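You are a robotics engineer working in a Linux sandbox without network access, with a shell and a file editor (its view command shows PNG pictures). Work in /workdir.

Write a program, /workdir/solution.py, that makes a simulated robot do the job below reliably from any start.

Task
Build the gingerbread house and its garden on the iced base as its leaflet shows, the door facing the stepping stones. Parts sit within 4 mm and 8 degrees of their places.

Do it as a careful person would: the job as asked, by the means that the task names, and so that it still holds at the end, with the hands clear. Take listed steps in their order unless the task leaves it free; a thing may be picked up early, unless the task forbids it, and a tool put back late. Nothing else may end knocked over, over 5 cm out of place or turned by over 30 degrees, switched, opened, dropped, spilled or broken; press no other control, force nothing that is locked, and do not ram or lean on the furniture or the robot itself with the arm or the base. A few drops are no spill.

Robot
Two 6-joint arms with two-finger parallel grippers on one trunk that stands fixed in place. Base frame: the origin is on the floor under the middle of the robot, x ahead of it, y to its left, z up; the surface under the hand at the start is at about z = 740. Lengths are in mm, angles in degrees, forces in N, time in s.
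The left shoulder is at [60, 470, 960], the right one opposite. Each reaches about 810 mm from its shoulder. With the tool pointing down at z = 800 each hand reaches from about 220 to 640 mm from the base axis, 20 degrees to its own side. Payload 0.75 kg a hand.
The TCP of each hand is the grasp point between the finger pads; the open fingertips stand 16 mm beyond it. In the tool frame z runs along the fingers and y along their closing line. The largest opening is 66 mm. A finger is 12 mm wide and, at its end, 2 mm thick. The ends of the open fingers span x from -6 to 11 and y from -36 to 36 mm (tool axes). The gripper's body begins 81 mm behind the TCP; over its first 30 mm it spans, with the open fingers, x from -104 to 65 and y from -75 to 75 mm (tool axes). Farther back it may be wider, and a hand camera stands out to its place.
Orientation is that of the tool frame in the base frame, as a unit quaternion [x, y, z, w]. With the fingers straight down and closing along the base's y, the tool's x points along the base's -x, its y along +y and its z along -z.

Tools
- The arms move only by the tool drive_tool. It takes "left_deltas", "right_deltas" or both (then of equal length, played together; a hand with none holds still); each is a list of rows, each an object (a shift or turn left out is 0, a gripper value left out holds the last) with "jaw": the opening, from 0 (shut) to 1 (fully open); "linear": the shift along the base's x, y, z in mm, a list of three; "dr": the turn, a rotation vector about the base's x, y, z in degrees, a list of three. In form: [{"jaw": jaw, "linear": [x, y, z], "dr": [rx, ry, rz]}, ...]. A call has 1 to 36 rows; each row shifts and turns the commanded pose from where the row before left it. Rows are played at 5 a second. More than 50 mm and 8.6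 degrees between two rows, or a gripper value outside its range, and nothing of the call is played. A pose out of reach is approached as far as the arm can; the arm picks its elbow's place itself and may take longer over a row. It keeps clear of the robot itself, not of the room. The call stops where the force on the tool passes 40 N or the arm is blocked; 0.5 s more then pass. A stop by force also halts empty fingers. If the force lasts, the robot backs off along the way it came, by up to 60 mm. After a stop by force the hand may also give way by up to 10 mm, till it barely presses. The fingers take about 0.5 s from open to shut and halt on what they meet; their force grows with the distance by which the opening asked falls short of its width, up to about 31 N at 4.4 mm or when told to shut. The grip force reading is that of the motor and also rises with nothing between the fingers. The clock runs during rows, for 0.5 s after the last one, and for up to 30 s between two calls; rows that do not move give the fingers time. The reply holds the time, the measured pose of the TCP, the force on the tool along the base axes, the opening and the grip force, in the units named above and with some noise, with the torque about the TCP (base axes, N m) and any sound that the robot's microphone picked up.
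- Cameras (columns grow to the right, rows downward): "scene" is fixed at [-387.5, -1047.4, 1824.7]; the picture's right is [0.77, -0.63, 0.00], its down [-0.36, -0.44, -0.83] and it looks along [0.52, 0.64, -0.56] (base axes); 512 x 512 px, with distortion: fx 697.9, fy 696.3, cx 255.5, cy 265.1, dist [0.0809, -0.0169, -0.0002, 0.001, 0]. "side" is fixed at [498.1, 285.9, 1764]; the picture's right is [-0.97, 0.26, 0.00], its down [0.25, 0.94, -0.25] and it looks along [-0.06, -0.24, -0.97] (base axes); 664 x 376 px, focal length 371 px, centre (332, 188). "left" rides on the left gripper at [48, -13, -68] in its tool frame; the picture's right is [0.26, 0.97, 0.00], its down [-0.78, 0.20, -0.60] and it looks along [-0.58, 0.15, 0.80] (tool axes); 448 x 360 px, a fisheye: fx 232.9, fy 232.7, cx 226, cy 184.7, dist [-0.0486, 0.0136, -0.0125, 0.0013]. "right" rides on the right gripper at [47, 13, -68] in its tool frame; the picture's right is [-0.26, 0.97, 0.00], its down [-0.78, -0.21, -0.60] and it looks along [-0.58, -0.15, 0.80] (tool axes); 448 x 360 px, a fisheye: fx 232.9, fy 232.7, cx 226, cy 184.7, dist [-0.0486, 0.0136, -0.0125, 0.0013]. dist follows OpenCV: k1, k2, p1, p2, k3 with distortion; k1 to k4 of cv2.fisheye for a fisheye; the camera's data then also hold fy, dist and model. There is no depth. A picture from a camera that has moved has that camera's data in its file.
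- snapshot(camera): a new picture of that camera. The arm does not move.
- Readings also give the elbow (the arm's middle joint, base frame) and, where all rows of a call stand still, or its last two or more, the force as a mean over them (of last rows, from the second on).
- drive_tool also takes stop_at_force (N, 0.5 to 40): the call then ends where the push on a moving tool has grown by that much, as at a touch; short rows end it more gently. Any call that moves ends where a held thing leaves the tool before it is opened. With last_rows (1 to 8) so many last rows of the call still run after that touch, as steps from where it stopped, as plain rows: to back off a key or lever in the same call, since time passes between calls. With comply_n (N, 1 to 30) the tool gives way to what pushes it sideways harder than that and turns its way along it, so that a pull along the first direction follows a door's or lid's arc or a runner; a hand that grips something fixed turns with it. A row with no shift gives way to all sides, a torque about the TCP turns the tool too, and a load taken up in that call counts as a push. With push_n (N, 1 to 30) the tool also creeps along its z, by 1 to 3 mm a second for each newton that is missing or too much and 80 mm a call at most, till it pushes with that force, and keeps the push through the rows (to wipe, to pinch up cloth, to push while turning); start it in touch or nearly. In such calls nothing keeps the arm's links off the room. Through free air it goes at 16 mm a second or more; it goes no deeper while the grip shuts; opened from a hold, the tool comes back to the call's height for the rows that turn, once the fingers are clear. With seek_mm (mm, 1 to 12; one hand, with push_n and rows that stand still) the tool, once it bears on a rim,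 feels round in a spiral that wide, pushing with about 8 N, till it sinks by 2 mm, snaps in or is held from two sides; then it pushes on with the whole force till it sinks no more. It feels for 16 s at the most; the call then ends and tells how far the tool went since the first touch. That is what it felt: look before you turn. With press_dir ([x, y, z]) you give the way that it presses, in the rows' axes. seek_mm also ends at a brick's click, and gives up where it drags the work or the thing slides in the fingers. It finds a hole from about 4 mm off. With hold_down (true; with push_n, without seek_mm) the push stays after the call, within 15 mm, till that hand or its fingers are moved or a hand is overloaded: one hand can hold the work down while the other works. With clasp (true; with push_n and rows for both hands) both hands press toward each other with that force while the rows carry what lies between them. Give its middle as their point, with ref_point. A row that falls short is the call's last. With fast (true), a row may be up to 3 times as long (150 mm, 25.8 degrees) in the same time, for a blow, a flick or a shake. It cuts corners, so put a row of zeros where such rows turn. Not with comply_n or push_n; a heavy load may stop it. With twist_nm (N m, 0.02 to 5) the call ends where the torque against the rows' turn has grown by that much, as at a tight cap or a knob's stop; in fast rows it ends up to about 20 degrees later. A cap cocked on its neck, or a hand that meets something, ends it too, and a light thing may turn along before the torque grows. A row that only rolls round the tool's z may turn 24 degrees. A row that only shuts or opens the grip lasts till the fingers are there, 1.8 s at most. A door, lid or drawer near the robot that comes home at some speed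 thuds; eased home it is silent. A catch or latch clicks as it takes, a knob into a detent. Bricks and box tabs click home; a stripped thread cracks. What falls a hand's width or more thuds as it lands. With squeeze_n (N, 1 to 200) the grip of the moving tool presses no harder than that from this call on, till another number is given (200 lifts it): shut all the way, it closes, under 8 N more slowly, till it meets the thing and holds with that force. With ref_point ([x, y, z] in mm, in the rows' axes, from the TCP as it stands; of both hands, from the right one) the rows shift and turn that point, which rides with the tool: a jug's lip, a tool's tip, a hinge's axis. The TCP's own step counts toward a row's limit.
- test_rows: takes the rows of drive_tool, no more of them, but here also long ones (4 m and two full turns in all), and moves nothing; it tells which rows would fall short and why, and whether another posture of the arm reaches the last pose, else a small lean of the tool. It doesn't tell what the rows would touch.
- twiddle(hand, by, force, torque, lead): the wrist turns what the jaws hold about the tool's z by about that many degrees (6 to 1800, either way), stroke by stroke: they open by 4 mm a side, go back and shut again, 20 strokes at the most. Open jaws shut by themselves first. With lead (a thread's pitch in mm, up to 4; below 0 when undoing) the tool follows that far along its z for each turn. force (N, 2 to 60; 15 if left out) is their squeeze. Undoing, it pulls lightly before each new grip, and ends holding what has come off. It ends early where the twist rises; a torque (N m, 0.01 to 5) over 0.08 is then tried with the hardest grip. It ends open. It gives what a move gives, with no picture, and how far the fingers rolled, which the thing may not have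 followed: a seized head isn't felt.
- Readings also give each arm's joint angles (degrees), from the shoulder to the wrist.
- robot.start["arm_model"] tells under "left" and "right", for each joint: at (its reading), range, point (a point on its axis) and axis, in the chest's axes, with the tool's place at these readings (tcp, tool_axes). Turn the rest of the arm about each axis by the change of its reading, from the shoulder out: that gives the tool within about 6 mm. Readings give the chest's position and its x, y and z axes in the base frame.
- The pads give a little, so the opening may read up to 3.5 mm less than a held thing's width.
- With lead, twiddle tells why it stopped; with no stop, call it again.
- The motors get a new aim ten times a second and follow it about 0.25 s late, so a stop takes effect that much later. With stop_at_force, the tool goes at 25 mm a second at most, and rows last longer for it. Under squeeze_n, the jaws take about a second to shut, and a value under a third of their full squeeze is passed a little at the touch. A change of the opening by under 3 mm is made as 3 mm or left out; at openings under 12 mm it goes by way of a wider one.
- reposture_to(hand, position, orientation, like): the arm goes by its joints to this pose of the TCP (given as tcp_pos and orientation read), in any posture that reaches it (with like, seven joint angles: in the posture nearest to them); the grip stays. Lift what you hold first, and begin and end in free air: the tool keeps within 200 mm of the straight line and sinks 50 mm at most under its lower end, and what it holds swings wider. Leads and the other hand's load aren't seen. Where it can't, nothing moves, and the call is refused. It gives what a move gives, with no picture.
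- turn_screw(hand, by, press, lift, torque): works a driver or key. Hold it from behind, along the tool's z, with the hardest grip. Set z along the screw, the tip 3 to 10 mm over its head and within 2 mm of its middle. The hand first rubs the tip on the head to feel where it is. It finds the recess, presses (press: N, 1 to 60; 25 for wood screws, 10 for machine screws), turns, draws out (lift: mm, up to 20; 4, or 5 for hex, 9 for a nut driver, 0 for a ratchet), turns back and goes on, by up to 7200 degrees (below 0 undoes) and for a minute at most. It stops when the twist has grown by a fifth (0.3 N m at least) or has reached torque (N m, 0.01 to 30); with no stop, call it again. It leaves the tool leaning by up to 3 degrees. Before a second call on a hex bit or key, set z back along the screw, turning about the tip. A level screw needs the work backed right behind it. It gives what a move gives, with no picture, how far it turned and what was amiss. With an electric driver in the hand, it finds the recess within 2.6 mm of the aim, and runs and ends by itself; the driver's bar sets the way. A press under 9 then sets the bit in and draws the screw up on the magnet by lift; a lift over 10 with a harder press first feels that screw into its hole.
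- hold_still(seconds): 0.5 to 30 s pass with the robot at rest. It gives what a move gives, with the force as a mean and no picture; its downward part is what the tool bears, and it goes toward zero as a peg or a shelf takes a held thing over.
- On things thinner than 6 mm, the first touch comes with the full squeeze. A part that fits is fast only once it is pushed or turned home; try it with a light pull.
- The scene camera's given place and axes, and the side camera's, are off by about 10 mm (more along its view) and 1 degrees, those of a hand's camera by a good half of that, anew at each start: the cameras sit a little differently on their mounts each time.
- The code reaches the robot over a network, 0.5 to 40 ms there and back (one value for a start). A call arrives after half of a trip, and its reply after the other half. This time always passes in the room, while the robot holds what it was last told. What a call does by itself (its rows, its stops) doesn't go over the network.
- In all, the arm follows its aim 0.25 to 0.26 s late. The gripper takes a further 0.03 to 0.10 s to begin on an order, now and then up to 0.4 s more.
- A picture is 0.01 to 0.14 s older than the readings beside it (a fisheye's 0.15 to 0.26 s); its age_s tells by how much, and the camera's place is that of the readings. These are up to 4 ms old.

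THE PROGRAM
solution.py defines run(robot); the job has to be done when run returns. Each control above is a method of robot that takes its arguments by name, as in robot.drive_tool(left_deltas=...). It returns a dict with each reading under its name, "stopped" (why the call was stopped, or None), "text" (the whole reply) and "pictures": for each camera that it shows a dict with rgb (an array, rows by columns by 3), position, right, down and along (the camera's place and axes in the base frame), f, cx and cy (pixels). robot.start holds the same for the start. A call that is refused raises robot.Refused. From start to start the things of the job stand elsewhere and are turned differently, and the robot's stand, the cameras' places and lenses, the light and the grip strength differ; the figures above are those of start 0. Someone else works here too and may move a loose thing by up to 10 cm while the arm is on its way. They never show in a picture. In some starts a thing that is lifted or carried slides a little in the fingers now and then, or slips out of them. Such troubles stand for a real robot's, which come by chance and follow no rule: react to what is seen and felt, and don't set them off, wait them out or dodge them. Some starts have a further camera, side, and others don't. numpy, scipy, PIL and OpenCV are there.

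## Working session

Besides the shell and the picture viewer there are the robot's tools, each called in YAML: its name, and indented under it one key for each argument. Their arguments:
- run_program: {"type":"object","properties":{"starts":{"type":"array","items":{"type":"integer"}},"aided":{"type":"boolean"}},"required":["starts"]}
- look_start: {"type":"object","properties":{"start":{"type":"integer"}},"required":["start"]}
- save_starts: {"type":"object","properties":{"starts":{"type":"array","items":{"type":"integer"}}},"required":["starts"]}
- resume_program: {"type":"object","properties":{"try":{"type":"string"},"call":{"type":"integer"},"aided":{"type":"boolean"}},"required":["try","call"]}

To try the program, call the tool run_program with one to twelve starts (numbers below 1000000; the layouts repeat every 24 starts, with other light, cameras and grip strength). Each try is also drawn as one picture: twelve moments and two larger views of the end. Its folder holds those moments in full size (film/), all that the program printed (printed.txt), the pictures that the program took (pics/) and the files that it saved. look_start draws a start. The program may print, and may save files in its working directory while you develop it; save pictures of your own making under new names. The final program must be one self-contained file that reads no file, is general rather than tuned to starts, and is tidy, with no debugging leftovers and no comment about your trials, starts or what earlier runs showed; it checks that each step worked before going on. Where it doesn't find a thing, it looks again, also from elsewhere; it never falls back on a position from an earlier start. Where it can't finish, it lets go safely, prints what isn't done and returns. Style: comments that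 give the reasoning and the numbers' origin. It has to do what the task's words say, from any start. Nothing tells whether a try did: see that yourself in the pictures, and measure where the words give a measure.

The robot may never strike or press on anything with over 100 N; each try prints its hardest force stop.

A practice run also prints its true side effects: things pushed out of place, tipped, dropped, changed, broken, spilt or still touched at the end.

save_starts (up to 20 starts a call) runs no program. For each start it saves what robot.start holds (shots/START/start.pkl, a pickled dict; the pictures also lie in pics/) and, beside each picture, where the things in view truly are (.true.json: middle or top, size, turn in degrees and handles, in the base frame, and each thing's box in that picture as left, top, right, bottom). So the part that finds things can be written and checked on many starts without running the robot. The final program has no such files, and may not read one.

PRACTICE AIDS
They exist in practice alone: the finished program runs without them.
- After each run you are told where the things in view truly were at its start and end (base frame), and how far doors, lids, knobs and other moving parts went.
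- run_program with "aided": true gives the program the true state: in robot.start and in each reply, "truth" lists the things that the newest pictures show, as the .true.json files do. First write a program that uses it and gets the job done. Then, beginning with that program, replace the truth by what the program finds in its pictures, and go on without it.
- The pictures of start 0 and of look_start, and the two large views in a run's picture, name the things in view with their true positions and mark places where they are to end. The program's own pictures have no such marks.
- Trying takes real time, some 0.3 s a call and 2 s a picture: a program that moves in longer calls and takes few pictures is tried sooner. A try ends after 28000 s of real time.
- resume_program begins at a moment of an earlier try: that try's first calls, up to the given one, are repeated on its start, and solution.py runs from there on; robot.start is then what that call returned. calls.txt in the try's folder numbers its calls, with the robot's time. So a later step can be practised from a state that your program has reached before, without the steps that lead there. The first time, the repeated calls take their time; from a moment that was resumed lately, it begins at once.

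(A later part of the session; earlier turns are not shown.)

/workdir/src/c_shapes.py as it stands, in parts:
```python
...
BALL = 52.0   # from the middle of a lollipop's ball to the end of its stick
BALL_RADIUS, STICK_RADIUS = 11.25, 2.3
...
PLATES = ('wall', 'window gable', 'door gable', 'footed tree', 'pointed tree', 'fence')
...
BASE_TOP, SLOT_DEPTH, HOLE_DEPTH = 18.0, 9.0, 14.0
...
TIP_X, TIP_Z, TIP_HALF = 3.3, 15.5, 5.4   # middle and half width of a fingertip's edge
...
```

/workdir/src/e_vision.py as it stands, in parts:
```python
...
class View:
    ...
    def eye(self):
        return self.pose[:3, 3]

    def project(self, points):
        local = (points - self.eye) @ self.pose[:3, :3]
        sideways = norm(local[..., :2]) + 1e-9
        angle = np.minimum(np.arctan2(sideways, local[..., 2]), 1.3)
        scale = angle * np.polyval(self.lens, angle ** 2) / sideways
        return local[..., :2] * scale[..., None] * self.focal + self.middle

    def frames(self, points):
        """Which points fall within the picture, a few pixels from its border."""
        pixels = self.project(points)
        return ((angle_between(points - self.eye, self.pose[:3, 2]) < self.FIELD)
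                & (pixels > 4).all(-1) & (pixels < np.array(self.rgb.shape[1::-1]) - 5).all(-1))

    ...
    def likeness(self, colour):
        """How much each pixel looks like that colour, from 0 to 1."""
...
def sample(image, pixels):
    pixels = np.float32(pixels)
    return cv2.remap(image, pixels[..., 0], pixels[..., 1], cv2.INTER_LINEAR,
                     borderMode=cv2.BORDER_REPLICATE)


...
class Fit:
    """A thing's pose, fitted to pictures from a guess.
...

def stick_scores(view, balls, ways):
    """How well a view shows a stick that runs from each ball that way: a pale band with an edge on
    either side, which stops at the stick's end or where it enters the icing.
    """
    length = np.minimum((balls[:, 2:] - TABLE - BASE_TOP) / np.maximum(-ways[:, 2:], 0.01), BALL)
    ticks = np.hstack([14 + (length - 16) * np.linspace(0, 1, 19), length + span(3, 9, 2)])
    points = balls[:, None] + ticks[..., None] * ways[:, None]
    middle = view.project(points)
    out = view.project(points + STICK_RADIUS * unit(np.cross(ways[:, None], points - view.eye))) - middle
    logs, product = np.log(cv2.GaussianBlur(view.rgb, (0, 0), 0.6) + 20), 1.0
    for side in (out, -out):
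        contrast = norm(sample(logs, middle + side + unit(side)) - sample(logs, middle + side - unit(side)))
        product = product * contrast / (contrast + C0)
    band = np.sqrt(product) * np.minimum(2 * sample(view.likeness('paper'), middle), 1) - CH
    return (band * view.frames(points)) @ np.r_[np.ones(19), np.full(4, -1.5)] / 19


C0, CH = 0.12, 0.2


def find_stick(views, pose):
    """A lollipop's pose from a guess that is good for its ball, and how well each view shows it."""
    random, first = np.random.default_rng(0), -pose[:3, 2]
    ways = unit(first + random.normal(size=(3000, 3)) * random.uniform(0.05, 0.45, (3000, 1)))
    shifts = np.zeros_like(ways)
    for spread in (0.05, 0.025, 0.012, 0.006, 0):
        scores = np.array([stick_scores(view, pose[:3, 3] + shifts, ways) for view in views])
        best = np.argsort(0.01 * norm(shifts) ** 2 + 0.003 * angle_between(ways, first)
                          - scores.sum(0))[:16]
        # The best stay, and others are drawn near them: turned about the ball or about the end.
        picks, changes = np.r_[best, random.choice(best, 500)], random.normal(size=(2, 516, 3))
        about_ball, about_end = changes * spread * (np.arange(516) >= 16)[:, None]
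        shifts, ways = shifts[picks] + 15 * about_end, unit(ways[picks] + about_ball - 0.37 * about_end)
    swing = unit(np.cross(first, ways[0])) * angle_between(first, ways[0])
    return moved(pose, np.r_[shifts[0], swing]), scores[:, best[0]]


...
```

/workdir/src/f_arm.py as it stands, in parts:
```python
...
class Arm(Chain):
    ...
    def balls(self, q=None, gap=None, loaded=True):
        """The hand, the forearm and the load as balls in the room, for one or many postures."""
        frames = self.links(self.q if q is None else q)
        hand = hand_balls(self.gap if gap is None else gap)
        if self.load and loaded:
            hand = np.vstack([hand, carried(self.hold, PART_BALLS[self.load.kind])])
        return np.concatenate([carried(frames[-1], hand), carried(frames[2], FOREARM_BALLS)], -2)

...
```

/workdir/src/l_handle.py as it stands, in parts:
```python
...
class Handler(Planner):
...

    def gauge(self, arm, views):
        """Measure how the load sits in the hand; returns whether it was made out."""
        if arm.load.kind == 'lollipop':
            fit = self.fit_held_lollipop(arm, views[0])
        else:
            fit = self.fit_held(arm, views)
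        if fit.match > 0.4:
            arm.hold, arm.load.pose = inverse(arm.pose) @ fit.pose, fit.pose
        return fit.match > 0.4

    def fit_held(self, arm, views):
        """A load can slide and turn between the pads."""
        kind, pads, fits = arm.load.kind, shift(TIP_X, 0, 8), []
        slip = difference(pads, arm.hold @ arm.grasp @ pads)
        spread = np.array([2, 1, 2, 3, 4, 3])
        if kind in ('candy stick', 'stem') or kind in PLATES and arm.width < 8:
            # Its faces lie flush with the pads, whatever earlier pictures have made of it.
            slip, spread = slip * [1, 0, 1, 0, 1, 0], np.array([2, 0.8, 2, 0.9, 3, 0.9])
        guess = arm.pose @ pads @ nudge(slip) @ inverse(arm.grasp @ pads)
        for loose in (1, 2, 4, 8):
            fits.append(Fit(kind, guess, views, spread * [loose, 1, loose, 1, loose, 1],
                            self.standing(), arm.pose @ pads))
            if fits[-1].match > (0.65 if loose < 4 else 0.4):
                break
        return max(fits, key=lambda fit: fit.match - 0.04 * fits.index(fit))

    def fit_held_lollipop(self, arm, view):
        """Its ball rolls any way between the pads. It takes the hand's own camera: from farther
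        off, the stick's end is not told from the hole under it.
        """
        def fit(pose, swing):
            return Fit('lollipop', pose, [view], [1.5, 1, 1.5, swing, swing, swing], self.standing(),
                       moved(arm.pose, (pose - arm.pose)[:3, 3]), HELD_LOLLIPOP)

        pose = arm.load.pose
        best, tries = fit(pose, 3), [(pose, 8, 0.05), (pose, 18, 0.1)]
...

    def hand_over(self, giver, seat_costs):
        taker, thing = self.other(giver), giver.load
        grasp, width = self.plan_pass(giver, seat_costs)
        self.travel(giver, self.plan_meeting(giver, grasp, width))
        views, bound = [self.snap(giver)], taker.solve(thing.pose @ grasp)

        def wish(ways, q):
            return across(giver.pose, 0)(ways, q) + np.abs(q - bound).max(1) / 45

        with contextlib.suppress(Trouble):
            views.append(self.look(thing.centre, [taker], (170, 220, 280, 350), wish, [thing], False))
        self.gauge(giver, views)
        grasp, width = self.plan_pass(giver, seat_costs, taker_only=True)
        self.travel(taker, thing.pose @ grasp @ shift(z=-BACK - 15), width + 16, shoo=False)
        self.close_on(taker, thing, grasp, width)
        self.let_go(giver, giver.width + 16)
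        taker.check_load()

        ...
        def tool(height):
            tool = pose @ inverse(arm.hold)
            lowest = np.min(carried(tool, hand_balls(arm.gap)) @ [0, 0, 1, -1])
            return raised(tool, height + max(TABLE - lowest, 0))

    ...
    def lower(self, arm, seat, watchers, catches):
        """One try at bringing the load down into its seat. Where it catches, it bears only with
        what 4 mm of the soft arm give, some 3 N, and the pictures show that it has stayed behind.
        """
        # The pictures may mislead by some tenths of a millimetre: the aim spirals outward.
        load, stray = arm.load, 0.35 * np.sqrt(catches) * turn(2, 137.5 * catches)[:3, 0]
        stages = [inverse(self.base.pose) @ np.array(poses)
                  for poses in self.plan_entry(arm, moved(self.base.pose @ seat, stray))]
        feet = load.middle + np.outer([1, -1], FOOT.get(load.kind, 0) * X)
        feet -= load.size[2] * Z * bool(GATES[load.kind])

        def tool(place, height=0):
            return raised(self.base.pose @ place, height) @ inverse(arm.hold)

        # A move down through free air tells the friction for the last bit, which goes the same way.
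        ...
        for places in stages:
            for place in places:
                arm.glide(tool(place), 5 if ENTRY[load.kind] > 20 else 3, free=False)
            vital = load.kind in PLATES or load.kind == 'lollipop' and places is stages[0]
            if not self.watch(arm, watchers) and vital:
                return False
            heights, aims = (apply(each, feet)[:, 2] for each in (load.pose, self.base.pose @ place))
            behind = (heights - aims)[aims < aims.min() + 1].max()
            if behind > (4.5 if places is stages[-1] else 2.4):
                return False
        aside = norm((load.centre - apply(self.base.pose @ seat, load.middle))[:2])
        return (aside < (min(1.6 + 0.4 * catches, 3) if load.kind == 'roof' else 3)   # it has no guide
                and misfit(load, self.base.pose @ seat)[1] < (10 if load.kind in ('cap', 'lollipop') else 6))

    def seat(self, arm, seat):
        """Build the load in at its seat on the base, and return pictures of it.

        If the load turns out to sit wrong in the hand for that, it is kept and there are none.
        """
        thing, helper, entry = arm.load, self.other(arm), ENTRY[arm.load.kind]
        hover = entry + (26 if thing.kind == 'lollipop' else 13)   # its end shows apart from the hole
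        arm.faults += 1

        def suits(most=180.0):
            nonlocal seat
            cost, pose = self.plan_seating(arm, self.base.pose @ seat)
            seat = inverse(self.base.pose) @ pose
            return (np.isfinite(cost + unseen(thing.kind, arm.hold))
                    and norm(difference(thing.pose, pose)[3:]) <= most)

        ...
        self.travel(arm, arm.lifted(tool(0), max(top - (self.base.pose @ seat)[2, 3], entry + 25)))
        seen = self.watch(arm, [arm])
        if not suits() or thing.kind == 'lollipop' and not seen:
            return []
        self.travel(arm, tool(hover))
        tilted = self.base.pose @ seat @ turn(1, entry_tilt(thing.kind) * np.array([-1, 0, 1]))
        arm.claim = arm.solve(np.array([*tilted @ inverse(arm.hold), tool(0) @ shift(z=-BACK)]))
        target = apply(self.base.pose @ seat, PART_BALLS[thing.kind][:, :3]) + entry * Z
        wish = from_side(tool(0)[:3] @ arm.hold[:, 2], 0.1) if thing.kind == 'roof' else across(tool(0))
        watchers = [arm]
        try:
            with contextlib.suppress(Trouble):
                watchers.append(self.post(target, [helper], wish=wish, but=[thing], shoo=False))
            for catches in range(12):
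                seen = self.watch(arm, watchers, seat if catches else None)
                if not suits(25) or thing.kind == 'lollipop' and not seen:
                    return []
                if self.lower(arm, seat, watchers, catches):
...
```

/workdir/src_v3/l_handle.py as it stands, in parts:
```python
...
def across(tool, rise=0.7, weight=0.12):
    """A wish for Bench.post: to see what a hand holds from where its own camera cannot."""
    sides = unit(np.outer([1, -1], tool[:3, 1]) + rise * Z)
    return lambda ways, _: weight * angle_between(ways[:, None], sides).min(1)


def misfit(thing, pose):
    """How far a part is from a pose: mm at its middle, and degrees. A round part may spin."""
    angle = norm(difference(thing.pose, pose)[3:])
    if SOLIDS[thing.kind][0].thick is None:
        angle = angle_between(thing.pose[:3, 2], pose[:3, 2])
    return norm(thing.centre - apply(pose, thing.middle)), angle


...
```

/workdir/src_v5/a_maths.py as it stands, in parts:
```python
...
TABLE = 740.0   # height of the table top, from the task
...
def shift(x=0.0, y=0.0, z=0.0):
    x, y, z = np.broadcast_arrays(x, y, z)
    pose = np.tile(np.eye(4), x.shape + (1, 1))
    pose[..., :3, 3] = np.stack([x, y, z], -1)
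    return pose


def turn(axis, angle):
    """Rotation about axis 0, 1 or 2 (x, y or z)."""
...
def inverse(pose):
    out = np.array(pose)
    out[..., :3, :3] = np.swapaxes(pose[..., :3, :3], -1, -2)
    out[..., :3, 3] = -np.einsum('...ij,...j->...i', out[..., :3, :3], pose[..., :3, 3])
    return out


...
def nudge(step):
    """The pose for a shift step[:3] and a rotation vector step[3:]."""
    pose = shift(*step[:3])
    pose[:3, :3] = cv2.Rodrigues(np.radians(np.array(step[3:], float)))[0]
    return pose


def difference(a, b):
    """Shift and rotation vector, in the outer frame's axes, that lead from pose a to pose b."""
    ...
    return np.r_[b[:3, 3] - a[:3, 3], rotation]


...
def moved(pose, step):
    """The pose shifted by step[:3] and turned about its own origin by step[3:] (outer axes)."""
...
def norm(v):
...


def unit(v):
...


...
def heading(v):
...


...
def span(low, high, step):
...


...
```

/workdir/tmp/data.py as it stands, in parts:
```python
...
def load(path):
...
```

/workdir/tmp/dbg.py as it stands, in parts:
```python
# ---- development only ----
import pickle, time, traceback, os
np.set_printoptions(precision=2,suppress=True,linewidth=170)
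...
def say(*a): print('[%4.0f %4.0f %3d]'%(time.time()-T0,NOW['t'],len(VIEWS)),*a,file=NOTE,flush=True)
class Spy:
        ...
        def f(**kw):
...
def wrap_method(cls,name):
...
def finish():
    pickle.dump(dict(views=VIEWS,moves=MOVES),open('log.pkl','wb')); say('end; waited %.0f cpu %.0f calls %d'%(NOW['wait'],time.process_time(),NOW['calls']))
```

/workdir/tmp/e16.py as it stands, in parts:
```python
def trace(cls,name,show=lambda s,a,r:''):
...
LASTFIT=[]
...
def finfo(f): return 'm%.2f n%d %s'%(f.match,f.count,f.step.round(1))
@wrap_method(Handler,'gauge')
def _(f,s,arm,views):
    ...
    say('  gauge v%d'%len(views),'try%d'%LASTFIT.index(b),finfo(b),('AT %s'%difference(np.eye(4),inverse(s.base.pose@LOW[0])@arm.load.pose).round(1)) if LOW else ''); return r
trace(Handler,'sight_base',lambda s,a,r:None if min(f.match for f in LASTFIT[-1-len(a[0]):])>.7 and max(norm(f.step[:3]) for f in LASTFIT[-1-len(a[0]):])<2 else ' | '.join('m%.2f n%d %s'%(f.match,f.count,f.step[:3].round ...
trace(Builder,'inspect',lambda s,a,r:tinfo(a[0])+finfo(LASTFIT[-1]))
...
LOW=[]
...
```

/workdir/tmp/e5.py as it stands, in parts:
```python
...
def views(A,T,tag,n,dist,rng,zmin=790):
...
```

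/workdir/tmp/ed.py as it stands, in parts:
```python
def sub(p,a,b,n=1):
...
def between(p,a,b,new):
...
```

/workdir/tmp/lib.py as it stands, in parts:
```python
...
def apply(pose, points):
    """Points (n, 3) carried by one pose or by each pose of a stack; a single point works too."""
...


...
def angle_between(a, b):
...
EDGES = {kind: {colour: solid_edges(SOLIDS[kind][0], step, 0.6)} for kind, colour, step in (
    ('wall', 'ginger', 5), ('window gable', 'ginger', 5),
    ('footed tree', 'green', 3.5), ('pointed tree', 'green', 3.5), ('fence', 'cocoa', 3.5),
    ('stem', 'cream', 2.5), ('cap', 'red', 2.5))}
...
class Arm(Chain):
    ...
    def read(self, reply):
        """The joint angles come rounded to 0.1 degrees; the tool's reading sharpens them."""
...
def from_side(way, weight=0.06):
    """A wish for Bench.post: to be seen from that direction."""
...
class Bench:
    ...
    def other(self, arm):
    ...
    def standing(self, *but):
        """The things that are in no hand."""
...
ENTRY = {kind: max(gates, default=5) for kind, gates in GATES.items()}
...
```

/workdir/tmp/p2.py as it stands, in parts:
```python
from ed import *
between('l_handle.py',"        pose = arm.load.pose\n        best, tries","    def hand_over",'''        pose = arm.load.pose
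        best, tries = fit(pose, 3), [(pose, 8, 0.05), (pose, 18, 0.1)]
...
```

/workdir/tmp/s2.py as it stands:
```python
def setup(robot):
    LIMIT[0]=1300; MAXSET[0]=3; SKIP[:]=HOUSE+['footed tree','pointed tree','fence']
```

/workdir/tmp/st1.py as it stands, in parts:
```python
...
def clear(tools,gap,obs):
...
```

```bash
cd /workdir/tmp; cat > p1.py <<'EOF'
from ed import *
between('e_vision.py','def stick_scores','def find_stick','''def stick_scores(view, balls, ways):
    """How well a view shows a stick that runs from each ball that way: as a pale band with an edge
    on either side, which stops at the stick's end or where it enters the icing.
    """
    length = np.minimum((balls[:, 2:] - TABLE - BASE_TOP) / np.maximum(-ways[:, 2:], 0.01), BALL)
    ticks = np.hstack([14 + (length - 16) * np.linspace(0, 1, 19), length + span(3, 9, 2)])
    points = balls[:, None] + ticks[..., None] * ways[:, None]
    middle, sideways = view.project(points), unit(np.cross(ways[:, None], points - view.eye))
    out = view.project(points + STICK_RADIUS * sideways) - middle
    logs, product = np.log(cv2.GaussianBlur(view.rgb, (0, 0), 0.6) + 20), 1.0
    for side in (out, -out):
        outer, inner = (sample(logs, middle + side + k * unit(side)) for k in (0.6, -0.6))
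        product = product * norm(outer - inner) / (norm(outer - inner) + 0.15)
    pale = np.minimum(2 * sample(view.likeness('paper'), middle), 1)
    band = np.sqrt(product) * pale - 0.12   # that much comes of the grain alone
    return (band * view.frames(points)) @ np.r_[np.ones(19), np.full(4, -1.5)] / 19


''')
sub('e_vision.py','''        shifts, ways = shifts[picks] + 15 * about_end, unit(ways[picks] + about_ball - 0.37 * about_end)
''','''        shifts = shifts[picks] + 15 * about_end
        ways = unit(ways[picks] + about_ball - 0.37 * about_end)
''')
between('l_handle.py','    def gauge(','    def hand_over','''    def gauge(self, arm, views):
        """Measure how the load sits in the hand; returns whether it was made out."""
        pose = (self.find_lollipop if arm.load.kind == 'lollipop' else self.find_load)(arm, views)
        if pose is not None:
            arm.hold, arm.load.pose = inverse(arm.pose) @ pose, pose
        return pose is not None

    def find_load(self, arm, views):
        """A load can slide and turn between the pads."""
        kind, pads, fits = arm.load.kind, shift(TIP_X, 0, 8), []
        slip = difference(pads, arm.hold @ arm.grasp @ pads)
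        spread = np.array([2, 1, 2, 3, 4, 3])
        if kind in ('candy stick', 'stem') or kind in PLATES and arm.width < 8:
            # Its faces lie flush with the pads, whatever earlier pictures have made of it.
            slip, spread = slip * [1, 0, 1, 0, 1, 0], np.array([2, 0.8, 2, 0.9, 3, 0.9])
        guess = arm.pose @ pads @ nudge(slip) @ inverse(arm.grasp @ pads)
        for loose in (1, 2, 4, 8):
            fits.append(Fit(kind, guess, views, spread * [loose, 1, loose, 1, loose, 1],
                            self.standing(), arm.pose @ pads))
            if fits[-1].match > (0.65 if loose < 4 else 0.4):
                break
        best = max(fits, key=lambda fit: fit.match - 0.04 * fits.index(fit))
        return best.pose if best.match > 0.4 else None

    def find_lollipop(self, arm, views):
        """Its ball rolls any way between the pads. The first view, the hand's own, places the ball;
        it takes a second one to tell how far the stick leans toward that camera.
        """
        ball = Fit('lollipop', arm.load.pose, views[:1], [1.5, 1, 1.5, 0.01, 0.01, 0.01],
                   self.standing(), moved(arm.pose, (arm.load.pose - arm.pose)[:3, 3]),
                   {'glaze': EDGES['lollipop']['orange']})
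        pose, scores = find_stick(views, ball.pose)
        return pose if ball.match > 0.4 and scores.sum() > 0.13 * len(views) else None

''')
sub('l_handle.py','''            if behind > (4.5 if places is stages[-1] else 2.4):
                return False
''','''            if behind > (4.5 if places is stages[-1] else 2.4):
                return False
            if load.kind == 'lollipop' and misfit(load, self.base.pose @ seat)[1] > 10:
                return False   # its end has landed beside the hole, and the ball has rolled
''')
sub('l_handle.py','''        load, stray = arm.load, 0.35 * np.sqrt(catches) * turn(2, 137.5 * catches)[:3, 0]
''','''        load, stray = arm.load, np.sqrt(catches) * turn(2, 137.5 * catches)[:3, 0]
        stray *= 0.55 if load.kind == 'lollipop' else 0.35
''')
sub('l_handle.py','''        thing, helper, entry = arm.load, self.other(arm), ENTRY[arm.load.kind]
        hover = entry + (26 if thing.kind == 'lollipop' else 13)   # its end shows apart from the hole
''','''        thing, helper, entry = arm.load, self.other(arm), ENTRY[arm.load.kind]
        hover = entry + 15
''')
sub('l_handle.py','''        wish = from_side(tool(0)[:3] @ arm.hold[:, 2], 0.1) if thing.kind == 'roof' else across(tool(0))
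''','''        wish = across(tool(0))
        if thing.kind == 'roof':
            wish = from_side(tool(0)[:3] @ arm.hold[:, 2], 0.1)
        elif thing.kind == 'lollipop':   # from low down, and crosswise to the hand's own camera
            wish = across(turn(2, heading((tool(0) @ arm.mount)[:3, 3] - target[0])), 0.45, 0.2)
''')
sub('l_handle.py','hover = entry + 15','hover = entry + 13')
EOF
python3 p1.py; cd ..; grep -n "def heading" -A4 src/a_maths.py; grep -n "PART_BALLS" src/c_shapes.py; grep -n "def misfit" -A22 src/*.py; cat src/f_arm.py
```

```text
106:def heading(v):
107-    return np.degrees(np.arctan2(v[..., 1], v[..., 0]))
108-
109-
110-def yaw_of(pose):
206:PART_BALLS = {kind: np.vstack([part_balls(solid) + [*solid.at, 0] for solid in solids])
src/i_survey.py:12:def misfit(thing, pose):
src/i_survey.py-13-    """How far a part is from a pose: mm at its middle, and degrees. A round part may spin."""
src/i_survey.py-14-    angle = norm(difference(thing.pose, pose)[3:])
src/i_survey.py-15-    if SOLIDS[thing.kind][0].thick is None:
src/i_survey.py-16-        angle = angle_between(thing.pose[:3, 2], pose[:3, 2])
src/i_survey.py-17-    return norm(thing.centre - apply(pose, thing.middle)), angle
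src/i_survey.py-18-
src/i_survey.py-19-
src/i_survey.py-20-class Surveyor(Bench):
src/i_survey.py-21-    """The bench, with the means to find out what stands where."""
src/i_survey.py-22-    # Points to look at so that the pictures cover all of the table that the arms can reach.
src/i_survey.py-23-    LOOKOUTS = [(500, -40), (290, -40), (660, -130), (660, -360), (470, -230), (480, -420),
src/i_survey.py-24-                (280, -330), (280, 180), (430, 290), (610, 270)]
src/i_survey.py-25-
src/i_survey.py-26-    def __init__(self, robot):
src/i_survey.py-27-        super().__init__(robot)
src/i_survey.py-28-        self.calibration = Calibration(self.arms)
src/i_survey.py-29-        self.missing = []   # the parts whose place is not known
src/i_survey.py-30-        self.overviews = 0
src/i_survey.py-31-
src/i_survey.py-32-    def base_in(self, view):
src/i_survey.py-33-        """The base's pose in one view, free in all six ways: the camera's own errors go in too."""
src/i_survey.py-34-        others = self.standing(self.base) + [arm.load for arm in self.arms if arm.load]


# ---------------------------------------------------------------------------------------------
# One arm
# ---------------------------------------------------------------------------------------------

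# Plates need a firm hold, or they turn between the pads. Sweets crack under the full squeeze, and
# soft ones keep a dent from 7 N on, which a light squeeze passes a little at the touch.
SQUEEZE = {**dict.fromkeys(PLATES, 25.0),
           'roof': 7.0, 'candy stick': 7.0, 'lollipop': 6.0, 'stem': 4.0, 'cap': 4.0}
# The squeezes of two hands add up, and from about 55 N they crush a plate. A first touch may come
# with the full squeeze whatever limit is set, so a taker only shuts to this opening: 6 to 15 N.
LIGHT = 3.6


class Arm(Chain):
    """Drives the true tool pose: the joint readings plus `zero`, which calibration finds."""
    # Measured against the readings: a joint sticks till its order leads it by so many degrees.
    STICK = np.array([0.15, 0.9, 0.35, 0.15, 0.19, 0.14])

    def __init__(self, robot, name):
        super().__init__(name)
        self.robot, self.name = robot, name
        self.zero, self.trim, self.stick = np.zeros(6), np.zeros(6), self.STICK
        self.load, self.hold = None, None   # the thing in the hand, and its pose in the tool frame
        self.grasp, self.width = None, 0.0   # the tool's pose on it as meant, and its width there
        self.faults = 0   # how often the load has failed to go in with this hold
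        self.claim = None   # postures that the other arm has to keep out of
        self.read(robot.start)
        picture = robot.start['pictures'][name]
        camera = shift(*picture['position'])
        camera[:3, :3] = Rotation.from_matrix(
            np.transpose([picture[axis] for axis in ('right', 'down', 'along')])).as_matrix()
        self.mount = self.given_mount = inverse(self.pose) @ camera
        self.home = shift(300, -300 * self.sign, 1000) @ aim(35 * self.sign)
        self.order = self.pose   # the pose that the robot is commanded to

    def read(self, reply):
        """The joint angles come rounded to 0.1 degrees; the tool's reading sharpens them."""
        q = np.delete(reply[f'{self.name}_joint angles'], 2)
        tool = shift(*reply[f'{self.name}_tcp_pos'])
        tool[:3, :3] = Rotation.from_quat(reply[f'{self.name}_orientation']).as_matrix()
        self.reading = q + np.linalg.lstsq(
            np.vstack([np.eye(6), self.jacobian(q)]),
            np.r_[np.zeros(6), difference(self.forward(q), tool)], rcond=None)[0]
        self.gap, self.force = reply[f'{self.name}_finger_gap'], reply[f'{self.name}_grip_force']
        if self.load:
            self.load.pose = self.pose @ self.hold

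    @property
    def q(self):
        return self.reading + self.zero

    @property
    def pose(self):
        return self.forward(self.q)

    def balls(self, q=None, gap=None, loaded=True):
        """The hand, the forearm and the load as balls in the room, for one or many postures."""
        frames = self.links(self.q if q is None else q)
        hand = hand_balls(self.gap if gap is None else gap)
        if self.load and loaded:
            hand = np.vstack([hand, carried(self.hold, PART_BALLS[self.load.kind])])
        return np.concatenate([carried(frames[-1], hand), carried(frames[2], FOREARM_BALLS)], -2)

    def reserved(self):
        """The balls where the arm is, and where it has said that it is about to go."""
        postures = self.q if self.claim is None else np.vstack([self.q, self.claim])
        return self.balls(postures).reshape(-1, 4)

    def holds(self, width):
        """Whether the fingers stand on something that wide. The pads give by some millimetres."""
        return 0.6 * width - 2 < self.gap < width + 2.5

    def check_load(self):
        if self.load and not self.holds(self.width):
            self.load.lost, self.load = True, None
            raise Trouble(f'the {self.name} hand has lost its load')

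    def anchor(self):
        """Command the arm, in absolute terms, to where it stands.

        Rows are relative, and the robot drops without a word what it cannot do of them: near a
        limit, near itself, after a stop. All later rows would then be off by as much.
        """
        q = np.clip(self.solve(self.pose), JOINT_LOW, JOINT_HIGH)
        order = self.order_for(q)
        with contextlib.suppress(self.robot.Refused):   # the other hand may be too near
            self.read(self.robot.reposture_to(
                hand=self.name, position=order[:3, 3].tolist(),
                orientation=Rotation.from_matrix(order[:3, :3]).as_quat().tolist(),
                like=np.insert(q - self.zero, 2, 0).tolist()))
            self.order = order

    def play(self, orders, gap=None, lag=35.0, **options):
        """Send poses (as the robot reads them) as rows. The tool may trail them by `lag`."""
        rows, poses = [], [self.order]
        for order in orders:
            step = difference(poses[-1], order)
            count = int(max(norm(step[:3]) / 49, norm(step[3:]) / 8.5)) + 1
            row = {'linear': (step[:3] / count).tolist(), 'dr': (step[3:] / count).tolist()}
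            rows += [row if gap is None else {**row, 'jaw': min(gap / OPEN, 1.0)}] * count
            poses += [moved(order, -step * k / count) for k in reversed(range(count))]
        for first in range(0, len(rows), 36):
            reply = self.robot.drive_tool(**{f'{self.name}_deltas': rows[first:first + 36]},
                                          **options)
            self.read(reply)
            self.order = poses[min(first + 36, len(rows))]
            behind = apart(self.order, self.forward(self.reading)) > lag
            if reply['stopped'] or behind:
                self.order = self.forward(self.reading)
                self.anchor()
            self.check_load()
            if reply['stopped'] or behind:
                raise Trouble(f'the {self.name} arm did not get there: {reply["stopped"] or "it lags"}')

    def order_for(self, q, lead=0.0):
        """The order that holds the joints at q, where shoulder and elbow sag under the arm."""
        frames = self.links(q)
        levers = [norm(frames[-1][..., :2, 3] + 3 * frames[4][..., :2, 3]
                       - 4 * frames[k][..., :2, 3]) / 4 for k in (1, 2)]
        sag = np.multiply.outer(levers[0], [0, -0.002, 0, 0, 0, 0])
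        sag += np.multiply.outer(levers[1], [0, 0, -0.0014, 0, 0, 0])
        return self.forward(q - self.zero + sag + self.trim + lead)

    def follow(self, path, gap=None, free=True):
        """Go through joint postures, one a row, leading each joint by its friction.

        In free air, what a joint misses by tells its sag and its friction at this place.
        """
        ways = np.transpose([courses(steps) for steps in np.diff([self.q, *path], axis=0).T])
        orders = list(self.order_for(path, self.stick * ways))
        # The last row takes the lead off again, or the joints would creep on.
        self.play(orders + [orders[-1], self.order_for(path[-1])], gap)
        if free and apart(self.forward(path[-1]), self.pose) < 9:   # else something held it back
            miss = 0.25 * np.clip(path[-1] - self.q, -0.6, 0.6)
            self.trim += miss
            self.stick = np.clip(self.stick + miss * ways[-1], 0.5 * self.STICK, 2 * self.STICK)

    def straight(self, pose, pace):
        """Postures along the straight line to a pose, `pace` mm a row and slower at its end."""
        step = difference(self.pose, pose)
        rows = max(norm(step[:3]) / pace, norm(step[3:]) / min(pace, 7.0))
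        return self.solve(np.array([moved(self.pose, step * share) for share in eased(rows)]))

    def glide(self, pose, pace=10.0, free=True):
        self.follow(self.straight(pose, pace), free=free)

    def settle(self, pose, within):
        """Try again, a few times at most. Each try scatters by 0.7 mm sideways and 1 mm in height."""
        for _ in range(3):
            if norm(difference(self.pose, pose) * [1, 1, 0.6, 1, 1, 1]) > within:
                self.follow(self.solve(pose)[None])

    def grip(self, gap, squeeze=18.0):
        self.play([self.order], gap, squeeze_n=squeeze)

    def shut_on(self, kind, width, shared):
        """Returns whether the fingers have met the part, which the other hand may hold as well."""
        if shared and kind in PLATES and width < 8:
            self.grip(LIGHT, 200)
            self.play([self.order] * 2)
            return self.force > 2.5 and self.holds(width)
        gap = self.gap
        self.grip(0, min(SQUEEZE[kind], 10) if shared else SQUEEZE[kind])
        return self.gap < gap - 2 and self.holds(width)


def courses(steps):
    """For each of a joint's steps: the way it is going, or 0 where it hardly goes anywhere."""
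    runs = np.r_[0, np.cumsum(np.diff(np.sign(steps)) != 0)]
    return np.clip(np.bincount(runs, steps)[runs] / 0.05, -1, 1)


def eased(rows):
    """Shares of a way that takes `rows` rows at full speed, with a soft start and a softer end."""
    speeds = np.r_[0.4, 0.75, np.ones(int(max(np.ceil(rows - 2.4), 0))), 0.7, 0.4, 0.15]
    speeds = speeds if rows > 1.2 else np.array([0.5, 0.5, 0.2])
    return np.cumsum(speeds) / speeds.sum()
```

```bash
cd /workdir/tmp; cat > p2.py <<'EOF'
from ed import *
sub('e_vision.py','''        best = np.argsort(0.01 * norm(shifts) ** 2 + 0.003 * angle_between(ways, first)
                          - scores.sum(0))[:16]
''','''        doubt = 0.01 * norm(shifts) ** 2 + 0.006 / len(views) * angle_between(ways, first)
        best = np.argsort(doubt - scores.sum(0))[:16]
''')
s=open('e16.py').read()
a=s.index("@wrap_method(Handler,'gauge')"); b=s.index("trace(Handler,'sight_base'")
s=s[:a]+'''STK=[]
_fs=find_stick
def find_stick(views,pose):
    r=_fs(views,pose); STK[:]=['sc %s turn %.0f'%(r[1],angle_between(r[0][:3,2],pose[:3,2]))]; return r
@wrap_method(Handler,'gauge')
def _(f,s,arm,views):
    LASTFIT.clear(); STK.clear(); r=f(s,arm,views); b=max(LASTFIT,key=lambda x:x.match-.03*LASTFIT.index(x)); at=''
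    if LOW:
        Q=inverse(s.base.pose@LOW[0])@arm.load.pose
        at='AT %s'%difference(np.eye(4),Q).round(1) if not STK else 'TIP %s lean %.0f'%((apply(Q,-BALL*Z)+BALL*Z).round(1),angle_between(Q[:3,2],Z))
    say('  gauge v%d'%len(views),'' if r else 'UNSEEN','try%d'%LASTFIT.index(b),finfo(b),*STK,at); return r
'''+s[b:]
open('e16.py','w').write(s)
s=open('dbg.py').read()
s=s.replace("say('end; waited %.0f cpu %.0f calls %d'%(NOW['wait'],time.process_time(),NOW['calls']))","say('end; waited %.0f cpu %.0f calls %d rss %d'%(NOW['wait'],time.process_time(),NOW['calls'],resource.getrusage(0).ru_maxrss/1024))").replace('import pickle, time,','import resource, pickle, time,')
open('dbg.py','w').write(s)
EOF
python3 p2.py; cd ..; python3 build.py tmp/dbg.py tmp/e16.py tmp/s2.py; cat tmp/nt.sh; grep -v "aim\|gauge\|sight_base" runs/032_start116/note.txt | cut -c1-230 | head -60
```

```text
#!/bin/bash
# nt.sh RUN_startK from to : condensed note
grep -v '\]     aim' /workdir/runs/$1/note.txt | awk -v a=${2:-0} -v b=${3:-9999} '{l=$0; sub(/^\[ */,"",l); split(l,f,/[ \]]+/); if(f[3]>=a&&f[3]<=b) print}' | sed -E 's/^\[ *[0-9]+ +([0-9]+) +([0-9]+)\]/\1 v\2/; s/ +/ /g; s/\[ /[/g; s/ \]/]/g; s/\.( |\])/\1/g' | cut -c1-${W:-170}
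[ 290  150  23] confirm roof [ 527. -313.  758.] 0.92 True m0.96 n238 [ 0.1 -0.4 -0.7 -0.1 -0.1  0. ] 1
[ 317  157  24] confirm roof [ 636. -280.  757.] 0.9 True m0.95 n238 [ 0.1 -0.6  0.3 -0.1  0.1  0. ] 1
[ 351  166  25] confirm candy stick [ 398. -294.  764.] 0.86 True m0.86 n138 [-0.   0.1 -1.2  0.1 -0.   0. ] 1
[ 475  181  26] confirm lollipop [ 480. -184.  749.] 0.91 True m0.99 n73 [ 0.4  0.1 -0.  -3.7 -3.3 -0.9] 1
[ 508  190  27] confirm lollipop [ 444. -440.  750.] 0.75 True m0.91 n77 [-0.1  0.4 -0.  -2.8  6.4 -0.7] 1
[ 528  201  29] confirm cap [ 374. -372.  768.] 0.89 True m0.83 n52 [-0.3  0.   0.2 -0.2 -0.  -0.1] 2
[ 551  215  31] confirm stem [ 539. -422.  762.] 0.65 False m0.56 n136 [ 0.2 -0.2 -0.9  1.8  1.6  0.2] 2
[ 563  226  33] confirm stem [ 180. -354.  760.] 0.39 False m0.29 n135 [ 0.1 -0.3  0.   0.1 -0.1  0. ] 2
[ 594  241  35] confirm stem [ 547. -428.  748.] 0.33 False m0.51 n156 [-0.   0.1  0.1  0.2  0.6  2.2] 2
[ 608  254  37] confirm stem [ 173. -455.  749.] 0.33 False m0.27 n171 [ 0.6 -0.1  0.6  0.2  0.1 -1.1] 2
[ 626  267  39] confirm stem [ 355. -219.  781.] 0.33 False m0.31 n126 [-0.3 -0.2  0.1  0.1 -0.1 -0. ] 2
[ 637  279  41] confirm stem [601. 204. 782.] 0.3 False m0.28 n108 [ 0.3 -0.7 -0.3  0.   1.  -0.1] 2
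[ 660  293  43] confirm stem [474. 155. 767.] 0.44 False m0.72 n69 [-0.4 -0.2  0.1 -0.   0.2 -2.4] 2
[ 671  304  45] confirm stem [ 396. -337.  767.] 0.4 False m0.50 n117 [ 2.6  4.3  0.3  0.1 -1.7  2.2] 2
[ 679  304  45] prepare missing ['stem'] ['base [537. -42. 749.]', 'leaflet [842. -60. 875.]', 'rack [507. 230. 747.]', 'block [ 371. -302.  751.]', 'roof [ 527. -314.  757.]', 'roof [ 636. -280.  758.]', 'candy stick [ 398. -294.
[ 717  359  55] follow base [537. -42. 749.]m0.97 n1272 [ 0.3  0.1  0.5 -0.   0.  -0.1]
[ 718  359  55] follow rack [507. 230. 747.]m0.86 n872 [ 0.4 -0.  -0.   0.   0.  -0.2]
[ 718  359  55] follow block [ 371. -302.  751.]m0.75 n854 [-0.1 -0.1 -0.5 -0.   0.   0.1]
[ 718  359  55] review done
[ 735  372  57] confirm stem [ 697. -504.  763.] 0.3 False m0.33 n127 [ 0.2  0.2 -0.4  0.1 -0.4  0.9] 2
[ 748  384  59] confirm stem [ 696. -465.  749.] 0.34 False m0.23 n160 [ 0.   0.  -0.1 -0.  -0.8  0.3] 2
[ 762  395  61] confirm stem [438. 204. 781.] 0.42 False m0.30 n82 [ 6.1 -3.4  0.6  1.5  1.4 -0.4] 2
[ 776  407  63] confirm stem [406. 166. 769.] 0.41 False m0.23 n159 [-0.4  0.3 -1.2 -0.4  0.2  2.5] 2
[ 785  417  65] confirm stem [ 425. -366.  765.] 0.31 False m0.35 n123 [ 2.2  1.  -2.5 -3.  -0.8 -1.1] 2
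[ 791  417  65] take_stock missing ['stem']
[ 819  448  66] drag base [355.   4. 749.] [-180.   40.   -0.]
[ 859  504  72] find_holder base [359.  -0. 749.] -5
[ 861  504  72] step TROUBLE no stem can be found [('step', 2642), ('build_in', 2620)]
[ 896  554  82] follow base [359.  -0. 749.]m0.98 n940 [-0.1 -0.1 -0.4  0.  -0.  -0. ]
[ 897  554  82] follow rack [507. 230. 747.]m0.87 n751 [ 0.1 -0.8  0.1  0.   0.  -0.3]
[ 897  554  82] follow block [ 371. -302.  751.]m0.76 n881 [ 0.2  0.5 -0.5  0.   0.   0. ]
[ 897  554  82] review done
[ 908  563  83] confirm stem [ 540. -422.  762.] 0.56 True m0.94 n64 [-0.4 -0.2  0.4 -0.5 -1.  -0.4] 1
[ 908  563  83] take_stock missing []
[ 914  568  84] inspect stem [ 539. -422.  763.]m0.88 n64 [ 0.1  0.1  0.3 -0.3  0.4 -0.2]
[ 920  578  85]   pregrasp m0.78 n64 [-0.5 -0.3 -0.1 -0.1 -0.1 -0.1]
[ 927  589  85]   closed 17.6/18 force 5.5 [ 0.  -1.1  1.1  0.1 -0.   0.2]
[ 930  592  86] pick True stem [ 537. -421.  782.] right tilt 1 gap 17.6 slack 32
[ 952  611  89] lower stem right tilt 2 slack 23
[ 973  630  95] verify SEATED stem [397. -51. 766.]m0.67 n125 [0.7 0.1 0.1 0.8 1.2 0.3]
[ 982  638  96] inspect lollipop [ 444. -439.  748.]m0.91 n75 [ 0.3  0.9  0.  -1.1 -2.3  0.4]
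[ 988  647  97]   pregrasp m0.96 n93 [-0.  -0.3  0.  -0.7  0.3 -0.1]
[ 995  660  97]   closed 20.3/23 force 5.1 [-0.2  0.9  0.1 -0.2 -0.  -0.3]
[ 998  663  98] pick True lollipop [ 446. -440.  773.] right tilt 42 gap 20.3 slack 25
[1023  685 101] lower lollipop right tilt 40 slack 30
[1051  707 109] verify SEATED lollipop [269. -44. 775.]m0.74 n121 [ 3.7  0.4  0.4  1.1  5.1 -2. ]
[1058  714 110] inspect lollipop [ 481. -184.  748.]m0.97 n77 [-0.2  0.6  0.   1.9  2.4  0.2]
[1065  723 111]   pregrasp m1.00 n92 [ 0.4 -0.1  0.  -0.   0.3 -0.1]
[1072  735 111]   closed 20.6/23 force 6.2 [ 0.2  0.8 -0.4 -0.1 -0.2 -0.3]
[1076  738 112] pick True lollipop [ 483. -184.  769.] right tilt 34 gap 20.6 slack 22
[1101  760 115] lower lollipop right tilt 58 slack 32
[1156  804 122] put_down [ 418. -177.  751.]
[1168  816 124] inspect lollipop [ 426. -199.  749.]m0.97 n168 [ 2.4 -2.8 -0.1 -2.1 -3.3 18.1]
[1176  829 125]   pregrasp m0.90 n86 [-0.3  0.1  0.   2.3  0.9 -0.1]
[1182  839 125]   closed 20.6/23 force 6.3 [ 0.1 -0.2  0.4  0.2  0.   0.1]
[1185  842 126] pick True lollipop [ 425. -200.  770.] right tilt 21 gap 20.6 slack 28
[1200  858 129] lower lollipop right tilt 60 slack 34
[1215  871 133] lower lollipop right tilt 62 slack 33
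[1244  896 141] lower lollipop right tilt 41 slack 38
[1264  912 147] lower lollipop right tilt 56 slack 35
```

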